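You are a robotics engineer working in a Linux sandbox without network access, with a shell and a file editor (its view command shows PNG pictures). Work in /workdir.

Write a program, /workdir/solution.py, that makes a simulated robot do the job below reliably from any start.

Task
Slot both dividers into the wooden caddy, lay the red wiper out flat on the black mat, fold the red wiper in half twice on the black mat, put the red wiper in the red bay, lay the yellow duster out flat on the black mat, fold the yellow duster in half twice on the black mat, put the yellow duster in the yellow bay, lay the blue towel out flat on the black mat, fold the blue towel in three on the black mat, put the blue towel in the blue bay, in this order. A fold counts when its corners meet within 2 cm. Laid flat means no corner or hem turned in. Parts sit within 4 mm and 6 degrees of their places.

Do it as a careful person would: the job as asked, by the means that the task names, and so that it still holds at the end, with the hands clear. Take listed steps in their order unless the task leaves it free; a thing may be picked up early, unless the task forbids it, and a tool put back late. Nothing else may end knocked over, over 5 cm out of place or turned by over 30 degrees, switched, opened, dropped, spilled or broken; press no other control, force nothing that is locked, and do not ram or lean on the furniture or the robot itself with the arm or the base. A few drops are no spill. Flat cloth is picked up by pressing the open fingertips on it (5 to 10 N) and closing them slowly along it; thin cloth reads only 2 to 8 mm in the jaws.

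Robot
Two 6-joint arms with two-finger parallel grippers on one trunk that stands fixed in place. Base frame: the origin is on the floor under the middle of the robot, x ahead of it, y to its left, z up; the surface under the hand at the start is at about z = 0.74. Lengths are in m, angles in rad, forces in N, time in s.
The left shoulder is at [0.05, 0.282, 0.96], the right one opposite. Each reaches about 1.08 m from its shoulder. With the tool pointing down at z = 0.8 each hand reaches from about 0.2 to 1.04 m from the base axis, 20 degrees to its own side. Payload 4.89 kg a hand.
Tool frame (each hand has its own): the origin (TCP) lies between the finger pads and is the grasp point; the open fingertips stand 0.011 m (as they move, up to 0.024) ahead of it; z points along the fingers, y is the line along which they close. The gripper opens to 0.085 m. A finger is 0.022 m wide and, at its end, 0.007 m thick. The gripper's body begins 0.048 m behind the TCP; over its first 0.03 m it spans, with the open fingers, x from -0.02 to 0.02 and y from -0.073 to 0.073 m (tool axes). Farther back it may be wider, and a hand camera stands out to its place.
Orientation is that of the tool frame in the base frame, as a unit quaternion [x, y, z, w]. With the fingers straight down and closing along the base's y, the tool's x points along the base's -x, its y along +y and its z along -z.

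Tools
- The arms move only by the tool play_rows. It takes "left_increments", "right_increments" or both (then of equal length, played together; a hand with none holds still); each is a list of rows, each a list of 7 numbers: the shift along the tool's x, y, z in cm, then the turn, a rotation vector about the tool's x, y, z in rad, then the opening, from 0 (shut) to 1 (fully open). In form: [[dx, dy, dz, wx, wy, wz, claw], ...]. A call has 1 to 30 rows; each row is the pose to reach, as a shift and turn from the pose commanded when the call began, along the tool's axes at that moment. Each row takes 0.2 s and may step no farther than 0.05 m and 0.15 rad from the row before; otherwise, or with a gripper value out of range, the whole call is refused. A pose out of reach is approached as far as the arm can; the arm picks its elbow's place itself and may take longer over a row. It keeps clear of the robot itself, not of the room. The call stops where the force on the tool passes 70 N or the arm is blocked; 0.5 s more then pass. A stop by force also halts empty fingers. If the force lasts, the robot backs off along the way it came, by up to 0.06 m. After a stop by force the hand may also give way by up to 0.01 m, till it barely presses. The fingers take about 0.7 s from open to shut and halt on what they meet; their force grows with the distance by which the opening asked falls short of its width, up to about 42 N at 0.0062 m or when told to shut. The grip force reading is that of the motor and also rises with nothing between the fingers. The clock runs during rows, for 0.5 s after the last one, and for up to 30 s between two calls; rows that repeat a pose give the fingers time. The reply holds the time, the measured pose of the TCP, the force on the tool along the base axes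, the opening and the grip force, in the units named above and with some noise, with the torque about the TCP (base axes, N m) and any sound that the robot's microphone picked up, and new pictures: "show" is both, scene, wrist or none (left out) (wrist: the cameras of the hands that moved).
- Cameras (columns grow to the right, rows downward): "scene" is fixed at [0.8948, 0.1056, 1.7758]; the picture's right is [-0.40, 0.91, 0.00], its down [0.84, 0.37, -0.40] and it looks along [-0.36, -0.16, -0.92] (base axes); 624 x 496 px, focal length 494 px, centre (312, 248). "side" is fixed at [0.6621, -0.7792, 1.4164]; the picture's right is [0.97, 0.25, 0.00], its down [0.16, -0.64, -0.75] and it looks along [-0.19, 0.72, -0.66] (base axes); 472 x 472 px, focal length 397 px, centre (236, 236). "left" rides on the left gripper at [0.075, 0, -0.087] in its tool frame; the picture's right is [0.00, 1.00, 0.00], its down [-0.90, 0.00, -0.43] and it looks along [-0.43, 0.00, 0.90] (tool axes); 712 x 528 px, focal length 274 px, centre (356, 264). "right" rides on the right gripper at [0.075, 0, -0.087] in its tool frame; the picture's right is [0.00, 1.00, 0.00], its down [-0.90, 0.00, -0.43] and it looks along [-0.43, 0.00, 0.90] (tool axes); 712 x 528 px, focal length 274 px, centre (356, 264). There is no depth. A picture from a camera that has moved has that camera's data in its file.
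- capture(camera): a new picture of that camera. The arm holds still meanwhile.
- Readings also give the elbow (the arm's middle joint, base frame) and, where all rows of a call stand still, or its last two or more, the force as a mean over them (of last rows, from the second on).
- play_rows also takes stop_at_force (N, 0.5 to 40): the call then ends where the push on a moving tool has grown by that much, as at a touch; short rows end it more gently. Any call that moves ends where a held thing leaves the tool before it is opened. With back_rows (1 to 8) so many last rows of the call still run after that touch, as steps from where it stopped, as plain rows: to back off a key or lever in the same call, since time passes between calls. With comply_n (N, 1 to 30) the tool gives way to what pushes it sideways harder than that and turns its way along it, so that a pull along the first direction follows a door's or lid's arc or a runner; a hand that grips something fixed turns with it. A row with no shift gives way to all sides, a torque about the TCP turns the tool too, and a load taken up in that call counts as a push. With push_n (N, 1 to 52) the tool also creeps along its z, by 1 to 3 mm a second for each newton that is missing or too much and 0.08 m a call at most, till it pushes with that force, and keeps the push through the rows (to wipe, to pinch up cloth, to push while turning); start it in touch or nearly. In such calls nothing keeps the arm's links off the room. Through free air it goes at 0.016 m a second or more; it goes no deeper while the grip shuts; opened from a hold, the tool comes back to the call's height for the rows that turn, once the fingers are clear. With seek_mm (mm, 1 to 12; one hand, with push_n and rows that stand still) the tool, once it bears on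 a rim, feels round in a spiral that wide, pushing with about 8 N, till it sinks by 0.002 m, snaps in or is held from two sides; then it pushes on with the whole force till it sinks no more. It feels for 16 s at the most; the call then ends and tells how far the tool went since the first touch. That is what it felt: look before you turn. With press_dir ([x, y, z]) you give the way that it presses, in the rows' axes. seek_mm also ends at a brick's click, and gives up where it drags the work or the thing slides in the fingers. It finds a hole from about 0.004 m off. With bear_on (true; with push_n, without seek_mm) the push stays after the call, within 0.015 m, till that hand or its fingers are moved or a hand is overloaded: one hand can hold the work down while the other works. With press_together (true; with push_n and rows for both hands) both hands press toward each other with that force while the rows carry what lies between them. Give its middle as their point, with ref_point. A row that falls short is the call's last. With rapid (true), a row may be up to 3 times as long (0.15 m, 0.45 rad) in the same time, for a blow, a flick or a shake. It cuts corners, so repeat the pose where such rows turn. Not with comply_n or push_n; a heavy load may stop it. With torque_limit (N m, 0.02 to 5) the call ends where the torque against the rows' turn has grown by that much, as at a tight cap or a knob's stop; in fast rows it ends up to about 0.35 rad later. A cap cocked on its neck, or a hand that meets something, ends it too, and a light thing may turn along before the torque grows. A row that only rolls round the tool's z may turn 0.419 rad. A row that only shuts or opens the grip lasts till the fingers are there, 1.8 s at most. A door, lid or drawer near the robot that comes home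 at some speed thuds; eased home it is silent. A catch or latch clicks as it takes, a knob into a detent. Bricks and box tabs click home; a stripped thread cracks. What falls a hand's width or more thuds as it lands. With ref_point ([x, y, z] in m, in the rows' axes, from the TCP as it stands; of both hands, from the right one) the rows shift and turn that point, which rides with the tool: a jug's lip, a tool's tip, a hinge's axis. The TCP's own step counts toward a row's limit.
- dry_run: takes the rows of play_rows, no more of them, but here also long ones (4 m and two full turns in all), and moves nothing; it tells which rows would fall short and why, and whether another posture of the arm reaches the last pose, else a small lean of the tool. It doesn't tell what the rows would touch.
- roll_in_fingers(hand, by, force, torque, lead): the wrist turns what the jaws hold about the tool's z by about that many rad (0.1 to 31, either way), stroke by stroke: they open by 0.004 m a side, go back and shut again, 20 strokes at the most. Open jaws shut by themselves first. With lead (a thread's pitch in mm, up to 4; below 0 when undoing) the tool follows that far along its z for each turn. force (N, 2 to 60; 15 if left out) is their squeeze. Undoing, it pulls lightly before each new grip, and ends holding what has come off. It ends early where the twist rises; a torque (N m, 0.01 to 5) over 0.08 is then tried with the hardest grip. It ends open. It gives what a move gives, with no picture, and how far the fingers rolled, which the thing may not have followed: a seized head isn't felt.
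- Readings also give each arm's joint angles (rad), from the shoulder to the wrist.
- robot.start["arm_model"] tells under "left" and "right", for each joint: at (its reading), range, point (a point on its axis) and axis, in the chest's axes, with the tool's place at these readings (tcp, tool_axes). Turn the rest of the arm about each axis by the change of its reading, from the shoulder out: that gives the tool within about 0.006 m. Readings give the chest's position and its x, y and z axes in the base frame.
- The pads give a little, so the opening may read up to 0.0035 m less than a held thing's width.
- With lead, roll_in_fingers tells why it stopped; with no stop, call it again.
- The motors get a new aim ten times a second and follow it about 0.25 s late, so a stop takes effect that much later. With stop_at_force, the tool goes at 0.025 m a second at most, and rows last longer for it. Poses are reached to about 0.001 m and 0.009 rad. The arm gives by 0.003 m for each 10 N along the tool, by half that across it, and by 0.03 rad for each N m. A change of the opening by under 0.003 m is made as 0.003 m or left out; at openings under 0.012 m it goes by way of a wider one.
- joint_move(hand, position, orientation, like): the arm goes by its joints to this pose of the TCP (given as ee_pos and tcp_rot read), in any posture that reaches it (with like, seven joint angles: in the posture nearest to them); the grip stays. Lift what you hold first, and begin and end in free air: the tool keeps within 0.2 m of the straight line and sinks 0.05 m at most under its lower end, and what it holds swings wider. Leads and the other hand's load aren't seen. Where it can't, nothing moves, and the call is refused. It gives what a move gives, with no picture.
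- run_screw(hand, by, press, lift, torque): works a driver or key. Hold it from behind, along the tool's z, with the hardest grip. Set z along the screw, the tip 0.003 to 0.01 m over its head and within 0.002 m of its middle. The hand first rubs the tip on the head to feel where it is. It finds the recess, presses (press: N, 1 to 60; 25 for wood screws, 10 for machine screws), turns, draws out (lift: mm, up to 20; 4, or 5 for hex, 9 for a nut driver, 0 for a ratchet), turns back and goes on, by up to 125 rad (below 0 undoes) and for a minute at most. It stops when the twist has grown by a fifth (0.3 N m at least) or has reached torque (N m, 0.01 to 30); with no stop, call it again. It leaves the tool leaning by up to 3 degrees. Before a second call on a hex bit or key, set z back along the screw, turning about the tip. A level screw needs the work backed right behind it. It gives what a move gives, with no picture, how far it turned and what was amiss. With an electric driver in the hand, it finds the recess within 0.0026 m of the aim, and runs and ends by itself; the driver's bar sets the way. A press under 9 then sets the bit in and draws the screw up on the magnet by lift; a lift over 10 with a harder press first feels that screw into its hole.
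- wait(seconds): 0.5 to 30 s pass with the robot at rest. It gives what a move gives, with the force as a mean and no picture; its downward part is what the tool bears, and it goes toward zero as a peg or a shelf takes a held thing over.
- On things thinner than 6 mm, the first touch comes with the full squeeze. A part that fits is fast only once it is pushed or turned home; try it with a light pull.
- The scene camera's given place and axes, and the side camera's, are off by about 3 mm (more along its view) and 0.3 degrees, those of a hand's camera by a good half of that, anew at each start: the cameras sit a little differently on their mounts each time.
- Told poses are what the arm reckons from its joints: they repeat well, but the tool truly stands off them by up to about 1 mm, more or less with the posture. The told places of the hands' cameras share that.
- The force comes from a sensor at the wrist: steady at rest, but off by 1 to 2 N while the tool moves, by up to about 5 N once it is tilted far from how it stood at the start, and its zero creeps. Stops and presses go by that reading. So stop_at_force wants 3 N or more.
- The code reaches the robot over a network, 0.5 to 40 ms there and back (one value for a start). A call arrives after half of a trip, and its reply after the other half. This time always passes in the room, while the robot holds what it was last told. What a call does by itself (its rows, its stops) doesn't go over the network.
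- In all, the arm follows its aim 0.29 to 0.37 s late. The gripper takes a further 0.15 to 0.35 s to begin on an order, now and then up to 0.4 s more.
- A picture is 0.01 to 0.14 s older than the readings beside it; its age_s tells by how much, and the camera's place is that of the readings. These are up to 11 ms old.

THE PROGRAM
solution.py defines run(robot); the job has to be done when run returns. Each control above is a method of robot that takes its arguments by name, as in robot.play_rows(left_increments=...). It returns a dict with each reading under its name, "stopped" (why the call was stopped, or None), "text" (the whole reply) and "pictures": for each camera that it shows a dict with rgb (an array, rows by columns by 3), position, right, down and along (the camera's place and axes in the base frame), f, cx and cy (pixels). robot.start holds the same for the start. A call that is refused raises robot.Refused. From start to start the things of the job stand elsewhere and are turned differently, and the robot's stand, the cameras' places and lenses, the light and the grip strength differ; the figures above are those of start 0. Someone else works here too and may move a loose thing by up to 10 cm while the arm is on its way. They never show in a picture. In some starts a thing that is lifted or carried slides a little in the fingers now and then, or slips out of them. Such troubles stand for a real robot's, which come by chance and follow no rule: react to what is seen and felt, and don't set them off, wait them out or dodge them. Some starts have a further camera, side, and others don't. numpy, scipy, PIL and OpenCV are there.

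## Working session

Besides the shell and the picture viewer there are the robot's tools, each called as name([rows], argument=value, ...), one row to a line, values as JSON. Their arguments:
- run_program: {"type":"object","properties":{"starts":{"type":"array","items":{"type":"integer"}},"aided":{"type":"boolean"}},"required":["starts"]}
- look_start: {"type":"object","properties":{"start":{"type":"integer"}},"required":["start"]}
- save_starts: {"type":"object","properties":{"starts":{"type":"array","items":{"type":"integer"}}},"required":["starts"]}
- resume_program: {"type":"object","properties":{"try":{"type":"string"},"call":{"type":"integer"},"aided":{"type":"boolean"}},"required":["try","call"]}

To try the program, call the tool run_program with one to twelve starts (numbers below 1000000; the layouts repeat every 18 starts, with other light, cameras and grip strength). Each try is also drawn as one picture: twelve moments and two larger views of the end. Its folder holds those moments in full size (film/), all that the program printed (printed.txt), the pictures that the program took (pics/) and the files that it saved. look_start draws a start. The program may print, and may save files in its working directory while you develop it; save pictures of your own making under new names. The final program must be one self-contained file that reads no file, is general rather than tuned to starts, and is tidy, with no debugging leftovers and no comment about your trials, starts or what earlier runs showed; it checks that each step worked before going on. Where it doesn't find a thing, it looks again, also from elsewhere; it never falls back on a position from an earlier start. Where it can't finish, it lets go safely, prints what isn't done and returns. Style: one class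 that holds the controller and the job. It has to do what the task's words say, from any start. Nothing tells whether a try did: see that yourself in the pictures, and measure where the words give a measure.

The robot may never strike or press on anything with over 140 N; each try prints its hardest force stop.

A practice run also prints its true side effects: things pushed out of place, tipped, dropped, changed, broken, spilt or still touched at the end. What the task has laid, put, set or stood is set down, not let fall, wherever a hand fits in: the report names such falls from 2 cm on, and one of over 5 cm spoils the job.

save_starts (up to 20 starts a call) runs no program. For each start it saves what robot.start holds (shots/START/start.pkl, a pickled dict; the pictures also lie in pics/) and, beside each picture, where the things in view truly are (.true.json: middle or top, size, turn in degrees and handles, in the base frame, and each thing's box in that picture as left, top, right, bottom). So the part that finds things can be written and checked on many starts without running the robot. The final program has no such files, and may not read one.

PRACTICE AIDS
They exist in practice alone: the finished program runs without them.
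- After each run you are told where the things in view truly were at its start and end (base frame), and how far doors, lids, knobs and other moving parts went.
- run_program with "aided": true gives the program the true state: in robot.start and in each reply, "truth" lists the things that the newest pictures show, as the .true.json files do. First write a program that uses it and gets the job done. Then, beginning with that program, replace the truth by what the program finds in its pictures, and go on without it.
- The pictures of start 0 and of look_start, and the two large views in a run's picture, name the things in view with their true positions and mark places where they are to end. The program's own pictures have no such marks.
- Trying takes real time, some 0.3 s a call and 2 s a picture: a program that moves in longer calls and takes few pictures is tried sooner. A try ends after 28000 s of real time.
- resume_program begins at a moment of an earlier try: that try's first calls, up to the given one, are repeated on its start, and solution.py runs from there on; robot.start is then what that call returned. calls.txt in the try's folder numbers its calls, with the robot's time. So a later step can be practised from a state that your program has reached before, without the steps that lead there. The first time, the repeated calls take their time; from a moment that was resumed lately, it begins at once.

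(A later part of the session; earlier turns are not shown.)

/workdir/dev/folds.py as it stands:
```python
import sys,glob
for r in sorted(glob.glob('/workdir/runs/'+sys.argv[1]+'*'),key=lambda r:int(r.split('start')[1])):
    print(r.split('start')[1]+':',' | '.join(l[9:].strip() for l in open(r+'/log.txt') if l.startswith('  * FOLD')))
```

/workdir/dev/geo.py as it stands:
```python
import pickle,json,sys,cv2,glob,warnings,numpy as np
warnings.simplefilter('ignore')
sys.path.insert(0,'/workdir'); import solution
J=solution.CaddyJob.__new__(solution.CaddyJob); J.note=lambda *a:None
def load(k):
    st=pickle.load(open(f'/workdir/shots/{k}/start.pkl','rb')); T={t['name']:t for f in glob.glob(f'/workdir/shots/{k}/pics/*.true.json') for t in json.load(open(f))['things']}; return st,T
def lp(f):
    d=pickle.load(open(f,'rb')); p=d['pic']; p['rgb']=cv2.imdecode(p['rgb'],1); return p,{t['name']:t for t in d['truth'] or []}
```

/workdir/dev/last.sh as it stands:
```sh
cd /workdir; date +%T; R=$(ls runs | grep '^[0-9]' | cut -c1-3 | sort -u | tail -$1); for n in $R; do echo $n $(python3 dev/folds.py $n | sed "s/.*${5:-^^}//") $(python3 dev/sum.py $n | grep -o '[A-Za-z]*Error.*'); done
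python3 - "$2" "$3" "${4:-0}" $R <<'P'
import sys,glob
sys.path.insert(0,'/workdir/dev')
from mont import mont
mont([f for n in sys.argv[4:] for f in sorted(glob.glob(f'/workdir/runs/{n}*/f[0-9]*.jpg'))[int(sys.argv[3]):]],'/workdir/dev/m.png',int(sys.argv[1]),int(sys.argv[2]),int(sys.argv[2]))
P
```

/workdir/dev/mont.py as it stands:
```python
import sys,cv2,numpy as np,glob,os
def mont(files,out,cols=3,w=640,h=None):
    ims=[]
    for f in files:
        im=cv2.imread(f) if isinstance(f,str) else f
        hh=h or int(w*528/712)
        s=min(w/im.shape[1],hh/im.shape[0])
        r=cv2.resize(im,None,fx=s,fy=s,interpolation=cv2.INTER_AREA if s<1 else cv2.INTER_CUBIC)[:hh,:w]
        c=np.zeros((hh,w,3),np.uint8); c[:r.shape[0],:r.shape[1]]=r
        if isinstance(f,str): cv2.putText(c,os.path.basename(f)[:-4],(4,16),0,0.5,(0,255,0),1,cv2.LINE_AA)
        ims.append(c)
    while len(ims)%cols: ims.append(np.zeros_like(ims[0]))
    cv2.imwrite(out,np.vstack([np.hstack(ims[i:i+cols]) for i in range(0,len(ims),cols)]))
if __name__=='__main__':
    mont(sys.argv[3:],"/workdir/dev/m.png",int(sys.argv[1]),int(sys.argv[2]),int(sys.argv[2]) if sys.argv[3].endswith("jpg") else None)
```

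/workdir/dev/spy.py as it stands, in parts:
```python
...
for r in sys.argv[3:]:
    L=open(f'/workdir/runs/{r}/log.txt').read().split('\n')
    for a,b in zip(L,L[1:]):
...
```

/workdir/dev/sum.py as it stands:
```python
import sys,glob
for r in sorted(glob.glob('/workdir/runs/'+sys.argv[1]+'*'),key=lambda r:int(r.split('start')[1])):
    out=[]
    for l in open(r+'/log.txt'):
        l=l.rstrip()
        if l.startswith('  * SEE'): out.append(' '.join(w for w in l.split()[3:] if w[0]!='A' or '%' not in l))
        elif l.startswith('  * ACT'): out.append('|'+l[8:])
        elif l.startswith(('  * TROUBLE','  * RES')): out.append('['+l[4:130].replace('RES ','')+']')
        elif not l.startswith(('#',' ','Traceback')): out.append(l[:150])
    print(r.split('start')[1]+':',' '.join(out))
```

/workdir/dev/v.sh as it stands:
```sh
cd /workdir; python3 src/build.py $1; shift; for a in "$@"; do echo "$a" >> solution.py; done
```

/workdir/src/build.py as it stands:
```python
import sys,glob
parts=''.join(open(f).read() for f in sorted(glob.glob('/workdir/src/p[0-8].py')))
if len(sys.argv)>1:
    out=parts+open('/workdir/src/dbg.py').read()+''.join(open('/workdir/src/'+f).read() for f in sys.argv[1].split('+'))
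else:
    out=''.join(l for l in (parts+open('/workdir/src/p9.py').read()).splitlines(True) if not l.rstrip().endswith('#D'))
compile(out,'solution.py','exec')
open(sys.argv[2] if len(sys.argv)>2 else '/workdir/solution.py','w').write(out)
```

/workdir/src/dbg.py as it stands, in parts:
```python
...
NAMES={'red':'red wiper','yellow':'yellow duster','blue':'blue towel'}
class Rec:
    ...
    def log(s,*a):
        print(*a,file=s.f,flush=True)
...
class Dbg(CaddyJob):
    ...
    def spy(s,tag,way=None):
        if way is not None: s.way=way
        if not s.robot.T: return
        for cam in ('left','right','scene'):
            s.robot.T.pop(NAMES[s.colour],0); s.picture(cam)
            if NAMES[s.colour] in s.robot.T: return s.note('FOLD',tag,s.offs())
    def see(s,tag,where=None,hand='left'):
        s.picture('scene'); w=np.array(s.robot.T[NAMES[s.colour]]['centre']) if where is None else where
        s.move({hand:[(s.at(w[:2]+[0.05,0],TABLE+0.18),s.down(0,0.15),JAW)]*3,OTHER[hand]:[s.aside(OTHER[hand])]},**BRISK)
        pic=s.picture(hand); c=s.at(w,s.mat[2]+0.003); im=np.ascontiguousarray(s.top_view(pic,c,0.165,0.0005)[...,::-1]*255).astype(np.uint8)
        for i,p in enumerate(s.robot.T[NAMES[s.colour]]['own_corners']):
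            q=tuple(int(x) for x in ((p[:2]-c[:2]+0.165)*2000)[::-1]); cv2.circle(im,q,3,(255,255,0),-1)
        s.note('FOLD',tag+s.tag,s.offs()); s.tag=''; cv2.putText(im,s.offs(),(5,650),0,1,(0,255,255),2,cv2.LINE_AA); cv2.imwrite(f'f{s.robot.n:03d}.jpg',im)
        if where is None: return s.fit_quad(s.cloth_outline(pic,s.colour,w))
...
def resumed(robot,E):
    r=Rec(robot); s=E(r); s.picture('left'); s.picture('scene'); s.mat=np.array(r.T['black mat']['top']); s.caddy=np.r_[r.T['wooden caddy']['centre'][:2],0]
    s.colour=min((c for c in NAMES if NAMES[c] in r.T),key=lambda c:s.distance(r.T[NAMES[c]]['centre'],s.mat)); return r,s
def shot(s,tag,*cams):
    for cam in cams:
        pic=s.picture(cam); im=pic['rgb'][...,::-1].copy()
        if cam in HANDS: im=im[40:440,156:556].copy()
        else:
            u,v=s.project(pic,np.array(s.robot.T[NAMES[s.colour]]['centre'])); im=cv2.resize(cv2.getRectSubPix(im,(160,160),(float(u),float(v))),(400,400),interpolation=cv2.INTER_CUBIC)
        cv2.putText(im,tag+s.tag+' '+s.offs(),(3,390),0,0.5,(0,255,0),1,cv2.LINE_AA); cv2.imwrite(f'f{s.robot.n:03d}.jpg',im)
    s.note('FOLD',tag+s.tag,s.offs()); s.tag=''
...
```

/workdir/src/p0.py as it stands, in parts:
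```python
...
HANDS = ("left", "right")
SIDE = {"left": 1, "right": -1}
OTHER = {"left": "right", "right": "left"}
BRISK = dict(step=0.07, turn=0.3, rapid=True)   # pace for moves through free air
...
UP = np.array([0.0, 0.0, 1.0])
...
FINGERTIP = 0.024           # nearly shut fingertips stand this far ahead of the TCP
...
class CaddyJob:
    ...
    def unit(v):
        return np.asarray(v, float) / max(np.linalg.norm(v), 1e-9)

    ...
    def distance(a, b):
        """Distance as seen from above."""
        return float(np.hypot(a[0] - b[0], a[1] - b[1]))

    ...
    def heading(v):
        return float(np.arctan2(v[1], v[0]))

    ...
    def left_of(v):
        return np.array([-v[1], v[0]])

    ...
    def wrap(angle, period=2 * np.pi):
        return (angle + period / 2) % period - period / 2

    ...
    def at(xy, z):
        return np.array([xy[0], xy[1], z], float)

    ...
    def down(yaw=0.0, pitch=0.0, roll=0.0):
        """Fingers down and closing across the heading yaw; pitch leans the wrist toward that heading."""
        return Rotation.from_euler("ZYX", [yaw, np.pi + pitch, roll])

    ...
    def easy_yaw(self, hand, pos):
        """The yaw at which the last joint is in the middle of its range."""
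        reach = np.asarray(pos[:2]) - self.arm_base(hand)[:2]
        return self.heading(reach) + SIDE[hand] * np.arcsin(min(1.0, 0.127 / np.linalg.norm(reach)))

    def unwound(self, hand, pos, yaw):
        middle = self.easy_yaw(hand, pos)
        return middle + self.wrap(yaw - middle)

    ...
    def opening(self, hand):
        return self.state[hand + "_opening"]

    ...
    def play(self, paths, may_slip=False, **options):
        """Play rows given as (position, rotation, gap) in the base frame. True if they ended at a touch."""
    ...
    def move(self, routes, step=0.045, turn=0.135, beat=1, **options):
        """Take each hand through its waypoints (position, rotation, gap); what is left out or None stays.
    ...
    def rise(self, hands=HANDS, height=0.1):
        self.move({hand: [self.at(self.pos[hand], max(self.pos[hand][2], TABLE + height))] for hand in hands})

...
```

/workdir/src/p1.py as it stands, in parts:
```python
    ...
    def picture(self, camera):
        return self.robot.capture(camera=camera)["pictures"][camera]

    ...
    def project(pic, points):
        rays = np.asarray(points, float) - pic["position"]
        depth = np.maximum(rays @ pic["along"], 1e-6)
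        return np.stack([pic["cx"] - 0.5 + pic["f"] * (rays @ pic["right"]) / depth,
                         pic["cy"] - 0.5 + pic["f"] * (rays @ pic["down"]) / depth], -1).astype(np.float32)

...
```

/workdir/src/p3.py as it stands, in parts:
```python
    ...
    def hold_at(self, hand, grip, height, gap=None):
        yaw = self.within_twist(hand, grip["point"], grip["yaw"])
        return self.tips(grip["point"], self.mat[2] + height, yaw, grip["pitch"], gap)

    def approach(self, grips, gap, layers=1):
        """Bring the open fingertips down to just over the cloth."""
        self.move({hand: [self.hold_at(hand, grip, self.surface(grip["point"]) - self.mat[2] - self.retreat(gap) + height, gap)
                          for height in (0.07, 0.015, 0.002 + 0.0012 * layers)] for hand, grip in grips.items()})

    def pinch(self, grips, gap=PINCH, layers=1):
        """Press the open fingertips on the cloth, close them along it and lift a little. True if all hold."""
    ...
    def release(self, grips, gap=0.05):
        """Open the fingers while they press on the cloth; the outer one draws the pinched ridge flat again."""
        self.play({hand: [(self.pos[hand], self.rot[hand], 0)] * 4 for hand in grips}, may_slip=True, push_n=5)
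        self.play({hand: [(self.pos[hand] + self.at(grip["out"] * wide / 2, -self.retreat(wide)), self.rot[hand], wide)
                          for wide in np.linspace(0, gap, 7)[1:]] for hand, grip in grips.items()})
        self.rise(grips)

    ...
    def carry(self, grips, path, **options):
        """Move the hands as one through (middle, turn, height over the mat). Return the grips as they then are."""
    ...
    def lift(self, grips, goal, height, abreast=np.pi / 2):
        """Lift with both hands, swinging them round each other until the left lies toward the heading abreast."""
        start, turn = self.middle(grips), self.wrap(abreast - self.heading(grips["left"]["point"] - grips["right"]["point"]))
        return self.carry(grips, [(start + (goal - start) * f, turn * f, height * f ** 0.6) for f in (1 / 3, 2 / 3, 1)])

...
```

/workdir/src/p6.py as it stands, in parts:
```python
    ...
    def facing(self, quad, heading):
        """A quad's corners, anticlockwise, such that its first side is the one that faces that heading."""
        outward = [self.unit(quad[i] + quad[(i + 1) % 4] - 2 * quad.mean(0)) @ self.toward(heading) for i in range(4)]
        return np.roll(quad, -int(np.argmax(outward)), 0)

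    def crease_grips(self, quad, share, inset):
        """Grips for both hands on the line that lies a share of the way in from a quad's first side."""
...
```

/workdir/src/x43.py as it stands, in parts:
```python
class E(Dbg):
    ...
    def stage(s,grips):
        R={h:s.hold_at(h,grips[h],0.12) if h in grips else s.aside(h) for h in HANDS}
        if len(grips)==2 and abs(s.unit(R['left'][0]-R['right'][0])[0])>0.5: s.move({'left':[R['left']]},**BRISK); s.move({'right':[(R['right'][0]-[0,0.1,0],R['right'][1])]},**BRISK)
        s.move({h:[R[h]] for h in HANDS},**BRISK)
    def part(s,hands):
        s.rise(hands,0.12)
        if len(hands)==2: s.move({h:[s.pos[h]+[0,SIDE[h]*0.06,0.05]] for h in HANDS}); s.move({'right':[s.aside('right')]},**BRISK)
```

```bash
cd /workdir && cat > src/x67.py <<'E'
class E2(E):
    fgap=0.046
    def rolled(s,h,g,point,height,w,angle,gap=None):
        rot=Rotation.from_rotvec(s.at(s.left_of(w),0)*angle)*s.down(g['yaw'],g['pitch'])
        return s.at(point,s.mat[2]+height)-rot.apply(UP*FINGERTIP),rot,gap
    def ridge2(s,q,roll=1.0,low=0.025):
        grips=s.crease_grips(s.facing(q,np.pi/2),0.5,0.02)
        if grips['left']['point'][0]<grips['right']['point'][0]: grips={h:grips[OTHER[h]] for h in HANDS}
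        for h,g in grips.items(): g['yaw']=s.wrap(g['yaw']+SIDE[h]*np.pi/2)-SIDE[h]*np.pi/2
        s.stage(grips); assert s.pinch(grips,s.fgap,2)
        return s.land(grips,roll,low)
    def land(s,grips,roll,low):
        w=np.array([1.,0]); start=s.mat[:2]-w*0.11
        grips=s.lift(grips,start,0.14); s.spy('air',w)
        s.move({h:[s.rolled(h,g,g['point']+w*a,z,w,roll*f) for a,z,f in ((0,0.12,0),(0.04,0.1,0.1),(0.09,0.085,0.3),(0.15,0.055,0.7),(0.2,low,1))] for h,g in grips.items()},step=0.025)
        s.shot('down','left')
        s.move({h:[(None,None,0.022)]*3+[s.pos[h]+s.at(w*0.03,0.012),s.pos[h]+s.at(w*0.05,0.06)] for h in HANDS},step=0.015)
        s.move({h:[s.hold_at(h,dict(g,point=g['point']+w*0.22+[0,SIDE[h]*0.04]),0.13)] for h,g in grips.items()},**BRISK)
        return s.see('f2')
    def press(s,q):
        k=s.facing(q,0); grips=s.crease_grips(k,0.1,0.02); w=grips['left']['out']
        s.stage(grips); s.approach(grips,0.013,6)
        s.play({h:[(s.pos[h]+s.at(w*f,0),s.rot[h],0.013) for f in (0,0,0,0,0,0,0.005,0.01,0.015,0.02)] for h in HANDS},push_n=5); s.part(HANDS)
        return s.see('press')
    def hop(s,q,kind):
        T=np.array(s.robot.T[NAMES[s.colour]]['own_corners'])[:,:2].mean(0); i=np.linalg.norm(q-T,axis=1).argmin()+2*(kind=='b')
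        q=np.roll(q,1-i,0); c=q[1]; u,v=s.unit(q[2]-c),s.unit(q[0]-c); d=s.unit(u+v); h='right'
        p,gap,force={'c':(c+d*0.04,0.07,8),'b':(c+d*0.028,0.05,6)}[kind]
        g=dict(point=p,yaw=s.easy_yaw(h,p)+s.wrap(s.heading(d)-s.easy_yaw(h,p),np.pi),pitch=0.0,out=np.zeros(2)); grips={h:g}
        s.stage(grips); s.approach(grips,gap,4)
        s.play({h:[(s.pos[h],s.rot[h],gap*f) for f in (1,1,1,1,1,0,0)]},push_n=force); s.tag+=f' o{s.opening(h)*1000:.1f}'
        s.carry(grips,[(p+d*0.04,0,0.09),(p+d*0.14,0,0.18)],step=0.03,may_slip=True); s.shot('up','scene')
        s.move({h:[s.rolled(h,g,p+d*a,z,-d,r) for a,z,r in ((0.16,0.16,0),(0.12,0.13,0),(0.03,0.06,0.3),(0,0.014,0.4))]},step=0.03,may_slip=True)
        s.move({h:[(None,None,0.03)]*3+[s.pos[h]+UP*0.06]})
        return s.see('hop'+kind)
def run(robot):
    r,s=resumed(robot,E2)
    try:
        q=s.press(s.ridge2(s.see('f1'),ROLL))
        for k in HOPS: q=s.hop(q,k)
    except Exception: r.log(traceback.format_exc())
E
sh dev/v.sh x43.py+x67.py "ROLL=1.0" "HOPS='bc'"
```

```text
(no output)
```

resume_program(try="066_start0", call=113, aided=true)

```text
start 0: the program ran to its end; ended at 256 s after 49 calls; force stops 0; side effects: none; picture: runs/067_start0/film.png
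truly, at the start (base frame, m): long divider middle [0.747, -0.226, 0.772], turned -93.0 degrees; short divider middle [0.707, -0.224, 0.772], turned -93.0 degrees; red wiper middle [0.679, 0.157, 0.757], its own corners [[0.66, 0.254, 0.741], [0.626, 0.16, 0.741], [0.69, 0.133, 0.756], [0.663, 0.202, 0.76]], 22% lying open; black mat top [0.412, 0.125, 0.744], turned -90.0 degrees; red bay top [0.372, -0.155, 0.746], turned -90.0 degrees; yellow duster middle [0.84, 0.041, 0.757], its own corners [[0.856, 0.148, 0.744], [0.843, 0.069, 0.741], [0.777, -0.064, 0.741], [0.908, 0.047, 0.741]], 27% lying open; yellow bay top [0.562, -0.155, 0.746], turned -90.0 degrees; blue towel middle [0.606, 0.414, 0.757], its own corners [[0.647, 0.501, 0.741], [0.653, 0.398, 0.741], [0.601, 0.326, 0.741], [0.5, 0.364, 0.741]], 27% lying open; blue bay top [0.467, -0.31, 0.746], turned -90.0 degrees; wooden caddy middle [0.467, -0.225, 0.762], turned -90.0 degrees; divider rest middle [0.727, -0.225, 0.752], turned -93.0 degrees; red scrap tray middle [0.627, 0.565, 0.756], turned -90.0 degrees
truly, at the end (base frame, m): long divider middle [0.747, -0.226, 0.772], turned -93.0 degrees; short divider middle [0.707, -0.224, 0.772], turned -93.0 degrees; red wiper middle [0.485, 0.124, 0.758], its own corners [[0.443, 0.205, 0.745], [0.427, 0.172, 0.748], [0.438, 0.163, 0.745], [0.419, 0.148, 0.748]], 21% lying open; black mat top [0.412, 0.125, 0.744], turned -90.0 degrees; red bay top [0.372, -0.155, 0.746], turned -90.0 degrees; yellow duster middle [0.84, 0.041, 0.757], its own corners [[0.856, 0.148, 0.744], [0.843, 0.069, 0.741], [0.777, -0.064, 0.741], [0.908, 0.047, 0.741]], 27% lying open; yellow bay top [0.562, -0.155, 0.746], turned -90.0 degrees; blue towel middle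 [0.606, 0.414, 0.757], its own corners [[0.647, 0.501, 0.741], [0.653, 0.398, 0.741], [0.601, 0.326, 0.741], [0.5, 0.364, 0.741]], 27% lying open; blue bay top [0.467, -0.31, 0.746], turned -90.0 degrees; wooden caddy middle [0.467, -0.225, 0.762], turned -90.0 degrees; divider rest middle [0.727, -0.225, 0.752], turned -93.0 degrees; short stitching lock middle [0.622, -0.54, 0.748], turned -96.0 degrees
```

```bash
cd /workdir && sh dev/last.sh 1 4 380
```

```text
10:22:49
067 0: f1 01:11,-1 32:-2,-9 h21 | air 0,-11 -2,0 -8,-3 11,15 | down o3.2/4.4 4,-12 2,0 -16,-6 11,18 =35 h34 | f2 4,-12 2,0 -16,-6 10,18 =35 h28 | press 4,-12 2,0 -16,-5 10,17 =35 h25 | up o6.8 -2,-26 -30,-17 18,6 14,36 | hopb -31,-30 17,12 -14,-8 29,27 =83 h42 | up o4.4 12,-9 -18,1 4,4 1,4 | hopc -11,-33 5,0 -6,9 13,24 =62 h41
```

View /workdir/dev/m.png

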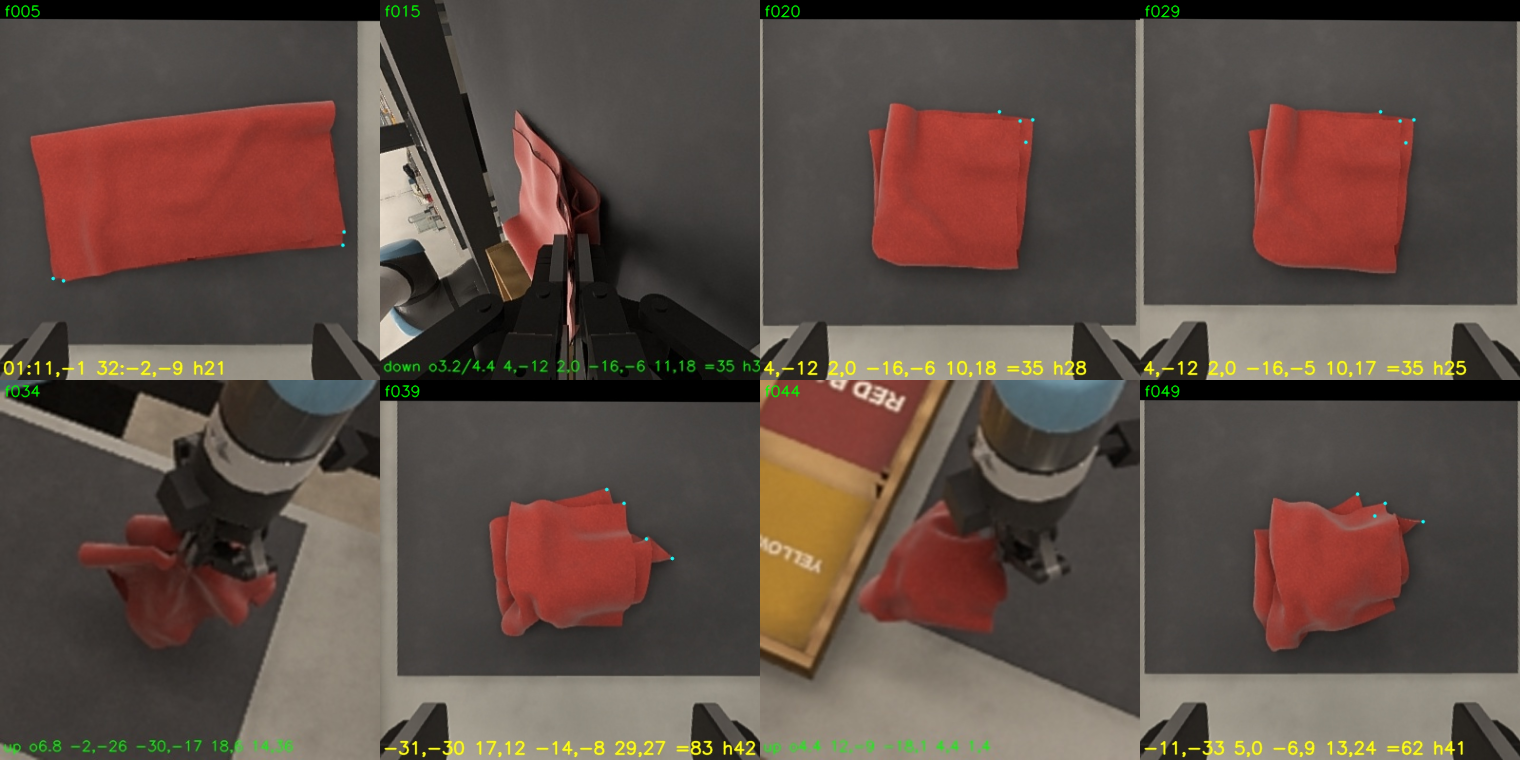

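```bash
cd /workdir && cat > src/x68.py <<'E'
class E3(E2):
    def iron(s,points,travel,force=4):
        line=s.unit(points['left']-points['right']); lean=float(np.clip((0.17+0.1*abs(line[0])-s.distance(*points.values()))*3.5,0,0.45))
        grips={h:dict(point=p,pitch=-lean,yaw=s.unwound(h,p,s.heading(-SIDE[h]*line))) for h,p in points.items()}
        s.stage(grips); s.approach(grips,0.013,2)
        s.play({h:[(s.pos[h]+s.at(SIDE[h]*line*f,0),s.rot[h],0.013) for f in [0]*4+list(np.linspace(0,travel,int(travel/0.006)+2))+[travel-0.004]*2] for h in HANDS},push_n=force); s.rise()
    def stroke(s,q,face,depth,inset,travel,force=4):
        k=s.facing(q,face); o=s.unit(k[0]-k[3]); order=(1,0) if k[1][1]>k[0][1] else (0,1)
        s.iron({h:k[i]+s.unit(k[1-i]-k[i])*inset-o*depth for h,i in zip(HANDS,order)},travel,force)
def run(robot):
    r,s=resumed(robot,E3)
    try:
        q=s.see('f1')
        s.stroke(q,np.pi,0.012,0.075,0.05); q=s.see('crease')
        s.stroke(q,0,0.016,0.022,0.008,3); q=s.see('hem')
        s.stroke(q,0,0.016,0.022,0.008,3); q=s.see('hem')
        s.ridge2(q,ROLL)
    except Exception: r.log(traceback.format_exc())
E
sh dev/v.sh x43.py+x67.py+x68.py "ROLL=1.0"
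```

```text
(no output)
```

resume_program(try="066_start0", call=113, aided=true)

```text
start 0: the program ran to its end; ended at 180 s after 11 calls; force stops 1, the hardest at 77 N; side effects: none; picture: runs/068_start0/film.png
truly, at the start (base frame, m): long divider middle [0.747, -0.226, 0.772], turned -93.0 degrees; short divider middle [0.707, -0.224, 0.772], turned -93.0 degrees; red wiper middle [0.679, 0.157, 0.757], its own corners [[0.66, 0.254, 0.741], [0.626, 0.16, 0.741], [0.69, 0.133, 0.756], [0.663, 0.202, 0.76]], 22% lying open; black mat top [0.412, 0.125, 0.744], turned -90.0 degrees; red bay top [0.372, -0.155, 0.746], turned -90.0 degrees; yellow duster middle [0.84, 0.041, 0.757], its own corners [[0.856, 0.148, 0.744], [0.843, 0.069, 0.741], [0.777, -0.064, 0.741], [0.908, 0.047, 0.741]], 27% lying open; yellow bay top [0.562, -0.155, 0.746], turned -90.0 degrees; blue towel middle [0.606, 0.414, 0.757], its own corners [[0.647, 0.501, 0.741], [0.653, 0.398, 0.741], [0.601, 0.326, 0.741], [0.5, 0.364, 0.741]], 27% lying open; blue bay top [0.467, -0.31, 0.746], turned -90.0 degrees; wooden caddy middle [0.467, -0.225, 0.762], turned -90.0 degrees; divider rest middle [0.727, -0.225, 0.752], turned -93.0 degrees; red scrap tray middle [0.627, 0.565, 0.756], turned -90.0 degrees
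truly, at the end (base frame, m): long divider middle [0.747, -0.226, 0.772], turned -93.0 degrees; short divider middle [0.707, -0.224, 0.772], turned -93.0 degrees; red wiper middle [0.385, 0.155, 0.754], its own corners [[0.462, 0.252, 0.745], [0.446, 0.257, 0.748], [0.395, 0.047, 0.747], [0.405, 0.007, 0.746]], 45% lying open; black mat top [0.412, 0.125, 0.744], turned -90.0 degrees; red bay top [0.372, -0.155, 0.746], turned -90.0 degrees; yellow duster middle [0.84, 0.041, 0.757], its own corners [[0.856, 0.148, 0.744], [0.843, 0.069, 0.741], [0.777, -0.064, 0.741], [0.908, 0.047, 0.741]], 27% lying open; yellow bay top [0.562, -0.155, 0.746], turned -90.0 degrees; blue towel middle [0.606, 0.414, 0.757], its own corners [[0.647, 0.501, 0.741], [0.653, 0.398, 0.741], [0.601, 0.326, 0.741], [0.5, 0.364, 0.741]], 27% lying open; blue bay top [0.467, -0.31, 0.746], turned -90.0 degrees; wooden caddy middle [0.467, -0.225, 0.762], turned -90.0 degrees; divider rest middle [0.727, -0.225, 0.752], turned -93.0 degrees; red scrap tray middle [0.627, 0.565, 0.756], turned -90.0 degrees
```

```bash
cd /workdir && sh dev/last.sh 1 5 320 1
```

```text
10:24:55
068 0: f1 01:11,-1 32:-2,-9 h21 RuntimeError: stopped in row 3 (left hand): the force on the tool passed its limit at 77 N (the readings are from after the stop); the commanded poseTraceback (most recent call last):
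  File "<stdin>", line 4, in <module>
  File "/workdir/dev/mont.py", line 13, in mont
    cv2.imwrite(out,np.vstack([np.hstack(ims[i:i+cols]) for i in range(0,len(ims),cols)]))
                    ~~~~~~~~~^^^^^^^^^^^^^^^^^^^^^^^^^^^^^^^^^^^^^^^^^^^^^^^^^^^^^^^^^^^^
    return _nx.concatenate(arrs, 0, dtype=dtype, casting=casting)
           ~~~~~~~~~~~~~~~^^^^^^^^^^^^^^^^^^^^^^^^^^^^^^^^^^^^^^^
ValueError: need at least one array to concatenate
```

View /workdir/dev/m.png

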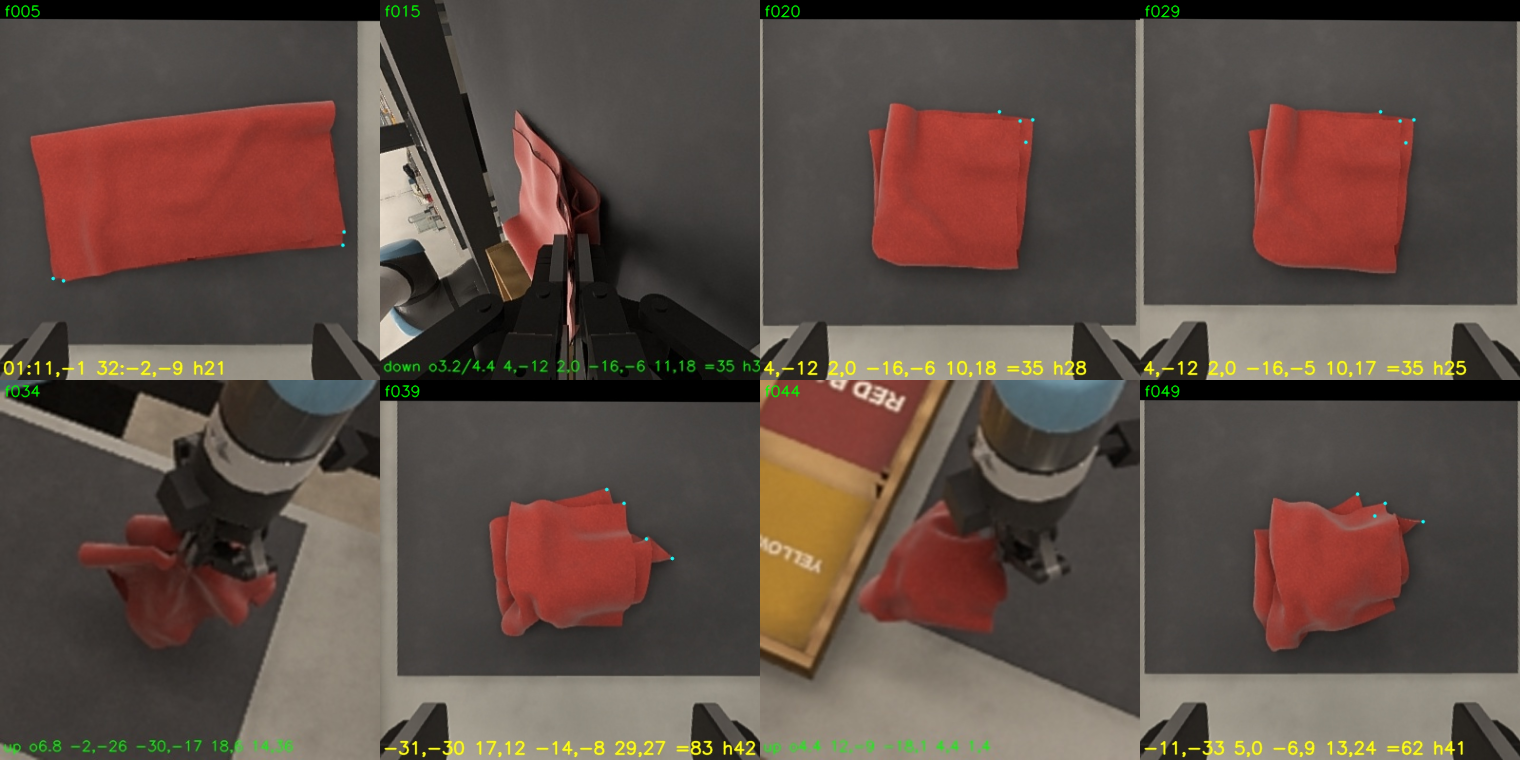

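```bash
cd /workdir && tail -22 runs/068_start0/log.txt | grep '^#' | cut -c1-420; grep -h 'passed its limit' runs/0[3-6]*/log.txt | grep '^#' | sed 's/STOP.*row/row/; s/the force on the tool passed its limit//; s/(the readings.*//' | cut -c1-200 | tail -24
```

```text
#5 169.9 capture{'camera': 'left'}
#6 172.1 {'rapid': True} | L [0.3816,0.1953,0.8901] F[0.3,-0.5,-0.9] o85.2 | R [0.396,0.0742,0.8887] F[-0.2,0.5,-0.1] o85.2
#7 173.8  | L [0.3819,0.1951,0.7747] F[0.1,-0.3,-0.6] o13.6 | R [0.3966,0.0736,0.7732] F[0.1,-0.1,-0.2] o12.8
#8 177.7 {'push_n': 4} | L [0.3775,0.2302,0.7717] F[3.0,-34.8,6.8] o13.2 | R [0.4005,0.0414,0.7717] F[-5.3,34.0,17.9] o12.8
#9 178.8  | L [0.3774,0.2289,0.8341] F[3.0,-27.3,-1.6] o13.2 | R [0.3995,0.0415,0.832] F[-3.0,27.4,-0.3] o12.8
#10 178.8 capture{'camera': 'scene'}
#11 179.9 {'rapid': True} | L [0.3934,0.2081,0.8472] F[0.7,-1.0,-0.8] o62.0 | R [0.4066,0.0101,0.8611] F[1.3,2.6,-1.3] o80.8 STOP stopped in row 3 (left hand): the force on the tool passed its limit at 77 N (the readings are from after the 
#6 203.5 {'push_n': 6} | L [0.2881,0.2035,0.7698] F[0.9,-0.9,1.1] o2.1 | R [0.3012,0.0405,0.7691] F[0.6,0.0,2.3] o2.1 row 6 (left hand):  at 70 N 
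#6 203.3 {'push_n': 6} | L [0.3002,0.2034,0.77] F[-2.1,0.1,12.3] o2.1 | R [0.3079,0.0523,0.7705] F[-0.2,0.1,4.1] o6.1 row 6 (left hand):  at 70 N 
#6 203.8 {'push_n': 6} | L [0.3035,0.2033,0.7701] F[-0.1,-0.4,5.7] o2.3 | R [0.31,0.0528,0.7711] F[-0.1,0.4,0.6] o2.3 row 6 (left hand):  at 70 N 
#7 204.0 {'push_n': 6} | L [0.3047,0.2033,0.7706] F[1.2,-0.7,0.0] o2.3 | R [0.3136,0.055,0.7704] F[0.3,0.2,2.2] o2.3 row 6 (left hand):  at 70 N 
#7 204.0 {'push_n': 6} | L [0.3064,0.2046,0.7705] F[0.8,-0.8,0.2] o2.3 | R [0.3154,0.0531,0.7709] F[-0.4,-0.3,3.4] o2.3 row 6 (left hand):  at 70 N 
#34 246.7 {'push_n': 4} | L [0.3871,0.2314,0.7715] F[1.5,-17.4,2.4] o12.8 | R [0.3986,0.0415,0.7718] F[-0.9,17.5,2.0] o12.8 row 11 (left hand):  at 86 N 
#11 179.9 {'rapid': True} | L [0.3934,0.2081,0.8472] F[0.7,-1.0,-0.8] o62.0 | R [0.4066,0.0101,0.8611] F[1.3,2.6,-1.3] o80.8 row 3 (left hand):  at 77 N 
```

```bash
cd /workdir && ls runs/068_start0/film | tr '\n' ' '; python3 - <<'P'
import sys,glob,cv2
sys.path.insert(0,'dev')
from geo import *
im=lp('runs/068_start0/c010_scene.pkl')[0]['rgb'][...,::-1]
cv2.imwrite('dev/m.png',cv2.resize(im[120:330,230:470],None,fx=3,fy=3,interpolation=cv2.INTER_CUBIC))
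P
```

```text
00_168s.png 01_168s.png 02_169s.png 03_169s.png 04_169s.png 05_169s.png 06_178s.png 07_178s.png 08_179s.png 09_179s.png 10_180s.png 11_180s.png 
```

View /workdir/dev/m.png

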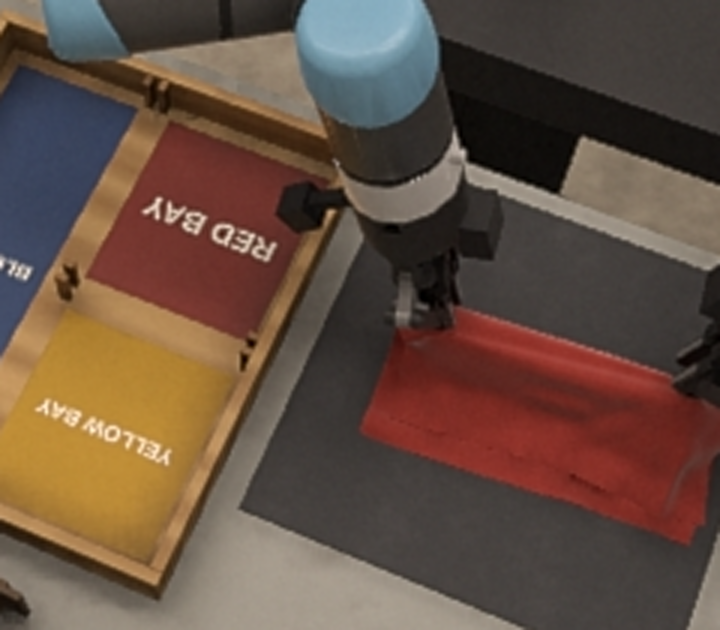

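```bash
cd /workdir; cat > src/x68.py <<'E'
class E3(E2):
    def iron(s,points,travel,force=4,gap=0.013):
        line=s.unit(points['left']-points['right'])
        grips={h:dict(point=p,pitch=0.0,yaw=s.unwound(h,p,s.heading(-SIDE[h]*line))) for h,p in points.items()}
        s.stage(grips); s.approach(grips,gap,2)
        s.play({h:[(s.pos[h]+s.at(SIDE[h]*line*f,0),s.rot[h],gap) for f in [0]*5+[travel/2,travel,travel-0.003,travel-0.003]*(travel>0)] for h in HANDS},push_n=force); s.rise()
    def stroke(s,q,face,depth,inset,travel,force=4):
        k=s.facing(q,face); o=s.unit(k[0]-k[3]); order=(1,0) if k[1][1]>k[0][1] else (0,1)
        s.iron({h:k[i]+s.unit(k[1-i]-k[i])*np.broadcast_to(inset,2)[i]-o*depth for h,i in zip(HANDS,order)},travel,force)
def run(robot):
    r,s=resumed(robot,E3)
    try:
        q=s.see('f1')
        for ins in ((0.02,0.088),(0.088,0.02)): s.stroke(q,np.pi,0.006,ins,0,8)
        q=s.see('crease')
        s.stroke(q,0,0.016,0.022,0.008,3); q=s.see('hem')
        s.stroke(q,0,0.016,0.022,0.008,3); q=s.see('hem')
        s.ridge2(q,ROLL)
    except Exception: r.log(traceback.format_exc())
E
sh dev/v.sh x43.py+x67.py+x68.py "ROLL=1.0"
```

```text
(no output)
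```

resume_program(try="066_start0", call=113, aided=true)

```text
start 0: the program ran to its end; ended at 234 s after 45 calls; force stops 0; side effects: none; picture: runs/069_start0/film.png
truly, at the start (base frame, m): long divider middle [0.747, -0.226, 0.772], turned -93.0 degrees; short divider middle [0.707, -0.224, 0.772], turned -93.0 degrees; red wiper middle [0.679, 0.157, 0.757], its own corners [[0.66, 0.254, 0.741], [0.626, 0.16, 0.741], [0.69, 0.133, 0.756], [0.663, 0.202, 0.76]], 22% lying open; black mat top [0.412, 0.125, 0.744], turned -90.0 degrees; red bay top [0.372, -0.155, 0.746], turned -90.0 degrees; yellow duster middle [0.84, 0.041, 0.757], its own corners [[0.856, 0.148, 0.744], [0.843, 0.069, 0.741], [0.777, -0.064, 0.741], [0.908, 0.047, 0.741]], 27% lying open; yellow bay top [0.562, -0.155, 0.746], turned -90.0 degrees; blue towel middle [0.606, 0.414, 0.757], its own corners [[0.647, 0.501, 0.741], [0.653, 0.398, 0.741], [0.601, 0.326, 0.741], [0.5, 0.364, 0.741]], 27% lying open; blue bay top [0.467, -0.31, 0.746], turned -90.0 degrees; wooden caddy middle [0.467, -0.225, 0.762], turned -90.0 degrees; divider rest middle [0.727, -0.225, 0.752], turned -93.0 degrees; red scrap tray middle [0.627, 0.565, 0.756], turned -90.0 degrees
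truly, at the end (base frame, m): long divider middle [0.747, -0.226, 0.772], turned -93.0 degrees; short divider middle [0.707, -0.224, 0.772], turned -93.0 degrees; red wiper middle [0.455, 0.128, 0.75], its own corners [[0.397, 0.192, 0.75], [0.399, 0.187, 0.754], [0.417, 0.203, 0.745], [0.386, 0.163, 0.762]], 28% lying open; black mat top [0.412, 0.125, 0.744], turned -90.0 degrees; red bay top [0.372, -0.155, 0.746], turned -90.0 degrees; yellow duster middle [0.84, 0.041, 0.757], its own corners [[0.856, 0.148, 0.744], [0.843, 0.069, 0.741], [0.777, -0.064, 0.741], [0.908, 0.047, 0.741]], 27% lying open; yellow bay top [0.562, -0.155, 0.746], turned -90.0 degrees; blue towel middle [0.606, 0.414, 0.757], its own corners [[0.647, 0.501, 0.741], [0.653, 0.398, 0.741], [0.601, 0.326, 0.741], [0.5, 0.364, 0.741]], 27% lying open; blue bay top [0.467, -0.31, 0.746], turned -90.0 degrees; wooden caddy middle [0.467, -0.225, 0.762], turned -90.0 degrees; divider rest middle [0.727, -0.225, 0.752], turned -93.0 degrees; short stitching lock middle [0.622, -0.54, 0.748], turned -96.0 degrees
```

```bash
cd /workdir && sh dev/last.sh 1 5 320 1
```

```text
10:28:12
069 0: f1 01:11,-1 32:-2,-9 h21 | crease 01:10,-1 32:-2,-9 h10 | hem 01:10,-2 32:-2,-6 h11 | hem 01:10,-3 32:-2,-5 h12 | air -4,-4 -8,-1 -10,-7 20,13 | down o3.2/2.8 2,-6 2,0 -18,-16 14,24 =53 h36 | f2 3,-6 1,-1 -17,-17 14,23 =53 h21
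```

View /workdir/dev/m.png

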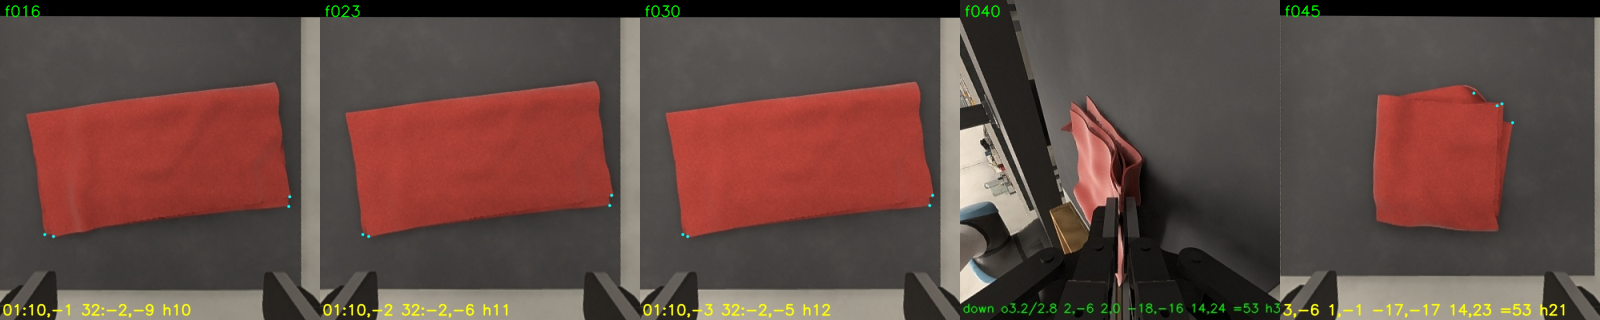

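```bash
cd /workdir && python3 - <<'P'
import sys,glob,cv2,re
sys.path.insert(0,'dev')
from geo import *; from mont import mont
ims=[]
for r in ('066_start0','067_start0','069_start0'):
    L=open(f'runs/{r}/log.txt').read().split('\n')
    i=[k for k,l in enumerate(L) if 'FOLD air' in l][0]; n=int(L[i-1].split()[0][1:]); print(L[i-2][:130])
    pic,T=lp(f'runs/{r}/c{n:03d}_left.pkl'); T=T if isinstance(T,dict) else {t['name']:t for t in T}; c=np.array(T['red wiper']['own_corners']); print(c.tolist(),T['red wiper']['top_z'])
    im=cv2.resize(pic['rgb'][130:400,250:460,::-1],None,fx=2,fy=2,interpolation=cv2.INTER_CUBIC); im=np.uint8(255*(im/255)**0.6)
    for k,p in enumerate(c): q=((J.project(pic,p)-[250,130])*2).astype(int).tolist(); cv2.putText(im,str(k),q,0,0.5,(255,255,0),1)
    ims.append(im)
mont(ims,'dev/m.png',3,420,540)
P
```

```text
#120 187.4  | L [0.5531,0.1744,0.9279] F[0.0,-1.2,-1.4] o3.2 | R [0.5527,0.0758,0.9283] F[-0.1,0.5,-0.4] o2.4
[[0.549, 0.191, 0.796], [0.539, 0.184, 0.799], [0.571, 0.187, 0.804], [0.558, 0.173, 0.788]] 0.923
#12 188.4  | L [0.3011,0.1749,0.9093] F[0.8,-0.5,-1.3] o3.2 | R [0.3028,0.0766,0.9103] F[0.1,0.8,-0.2] o2.8
[[0.293, 0.198, 0.779], [0.288, 0.187, 0.781], [0.321, 0.19, 0.787], [0.308, 0.172, 0.768]] 0.904
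#37 223.3  | L [0.3018,0.1754,0.9094] F[0.5,-0.3,-1.0] o2.8 | R [0.3022,0.0766,0.9108] F[0.1,-0.3,-0.6] o2.8
[[0.298, 0.187, 0.777], [0.29, 0.184, 0.781], [0.317, 0.19, 0.783], [0.308, 0.17, 0.753]] 0.906
```

View /workdir/dev/m.png

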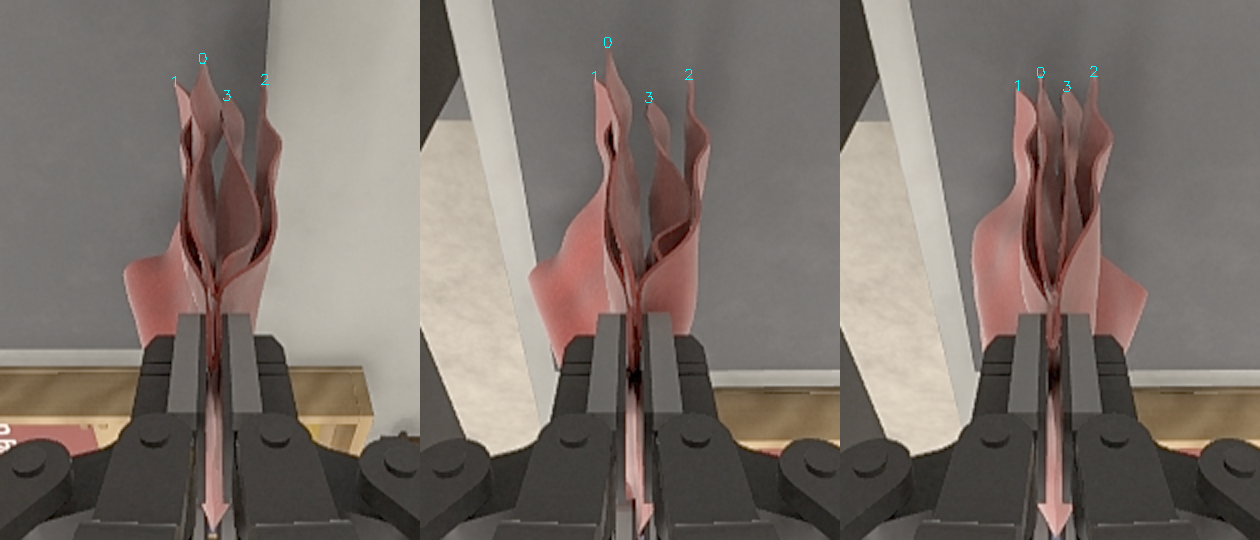

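```bash
cd /workdir && cat > src/x70.py <<'E'
class E4(E3):
    def tr(s):
        s.picture('left'); return np.array(s.robot.T[NAMES[s.colour]]['own_corners'])
    def test(s,q,share,gap,force,rows):
        grips=s.crease_grips(s.facing(q,np.pi/2),share,0.02)
        if grips['left']['point'][0]<grips['right']['point'][0]: grips={h:grips[OTHER[h]] for h in HANDS}
        for h,g in grips.items(): g['yaw']=s.wrap(g['yaw']+SIDE[h]*np.pi/2)-SIDE[h]*np.pi/2
        s.stage(grips); s.approach(grips,gap,2); A=s.tr(); o=grips['left']['out']
        s.play({h:[(s.pos[h],s.rot[h],gap*f) for f in (1,)*6+rows] for h in HANDS},push_n=force); B=s.tr()
        s.tag=f' g{gap*1000:.0f} F{force} '+str(np.int32(np.abs((B-A)[:,:2]@o)*1000).tolist()); s.shot('p','left')
        s.release({h:dict(g,out=0*o) for h,g in grips.items()},gap+0.006); s.part(HANDS); return s.see('r')
def run(robot):
    r,s=resumed(robot,E4)
    try:
        q=s.see('f1')
        for v in V: q=s.test(q,*v)
    except Exception: r.log(traceback.format_exc())
E
sh dev/v.sh x43.py+x67.py+x68.py+x70.py "V=[(.5,.04,13,(0,0)),(1/3,.04,6,(0,0)),(2/3,.08,8,(0,0)),(.5,.04,6,(0,0))]"
```

```text
(no output)
```

resume_program(try="066_start0", call=113, aided=true)

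```text
start 0: the program ran to its end; ended at 291 s after 73 calls; force stops 0; side effects: none; picture: runs/070_start0/film.png
truly, at the start (base frame, m): long divider middle [0.747, -0.226, 0.772], turned -93.0 degrees; short divider middle [0.707, -0.224, 0.772], turned -93.0 degrees; red wiper middle [0.679, 0.157, 0.757], its own corners [[0.66, 0.254, 0.741], [0.626, 0.16, 0.741], [0.69, 0.133, 0.756], [0.663, 0.202, 0.76]], 22% lying open; black mat top [0.412, 0.125, 0.744], turned -90.0 degrees; red bay top [0.372, -0.155, 0.746], turned -90.0 degrees; yellow duster middle [0.84, 0.041, 0.757], its own corners [[0.856, 0.148, 0.744], [0.843, 0.069, 0.741], [0.777, -0.064, 0.741], [0.908, 0.047, 0.741]], 27% lying open; yellow bay top [0.562, -0.155, 0.746], turned -90.0 degrees; blue towel middle [0.606, 0.414, 0.757], its own corners [[0.647, 0.501, 0.741], [0.653, 0.398, 0.741], [0.601, 0.326, 0.741], [0.5, 0.364, 0.741]], 27% lying open; blue bay top [0.467, -0.31, 0.746], turned -90.0 degrees; wooden caddy middle [0.467, -0.225, 0.762], turned -90.0 degrees; divider rest middle [0.727, -0.225, 0.752], turned -93.0 degrees; red scrap tray middle [0.627, 0.565, 0.756], turned -90.0 degrees
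truly, at the end (base frame, m): long divider middle [0.747, -0.226, 0.772], turned -93.0 degrees; short divider middle [0.707, -0.224, 0.772], turned -93.0 degrees; red wiper middle [0.442, 0.13, 0.748], its own corners [[0.495, 0.242, 0.746], [0.487, 0.244, 0.75], [0.531, 0.048, 0.745], [0.505, 0.006, 0.747]], 47% lying open; black mat top [0.412, 0.125, 0.744], turned -90.0 degrees; red bay top [0.372, -0.155, 0.746], turned -90.0 degrees; yellow duster middle [0.84, 0.041, 0.757], its own corners [[0.856, 0.148, 0.744], [0.843, 0.069, 0.741], [0.777, -0.064, 0.741], [0.908, 0.047, 0.741]], 27% lying open; yellow bay top [0.562, -0.155, 0.746], turned -90.0 degrees; blue towel middle [0.606, 0.414, 0.757], its own corners [[0.647, 0.501, 0.741], [0.653, 0.398, 0.741], [0.601, 0.326, 0.741], [0.5, 0.364, 0.741]], 27% lying open; blue bay top [0.467, -0.31, 0.746], turned -90.0 degrees; wooden caddy middle [0.467, -0.225, 0.762], turned -90.0 degrees; divider rest middle [0.727, -0.225, 0.752], turned -93.0 degrees; short stitching lock middle [0.622, -0.54, 0.748], turned -96.0 degrees
```

```bash
cd /workdir && sh dev/last.sh 1 4 320 1
```

```text
10:32:28
070 0: f1 01:11,-1 32:-2,-9 h21 | p g40 F13 [19, 24, 21, 14] 01:8,3 32:-8,-17 h21 | r 01:8,2 32:-7,-19 h18 | p g40 F6 [22, 20, 18, 10] 01:8,1 32:-18,-28 h21 | r 01:8,0 32:-17,-29 h20 | p g80 F8 [34, 33, 33, 36] 01:8,-1 32:-14,-25 h32 | r 01:7,-2 32:-21,-27 h22 | p g40 F6 [2, 2, 18, 3] 01:8,-1 32:-29,-41 h21 | r 01:8,-2 32:-26,-42 h24
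```

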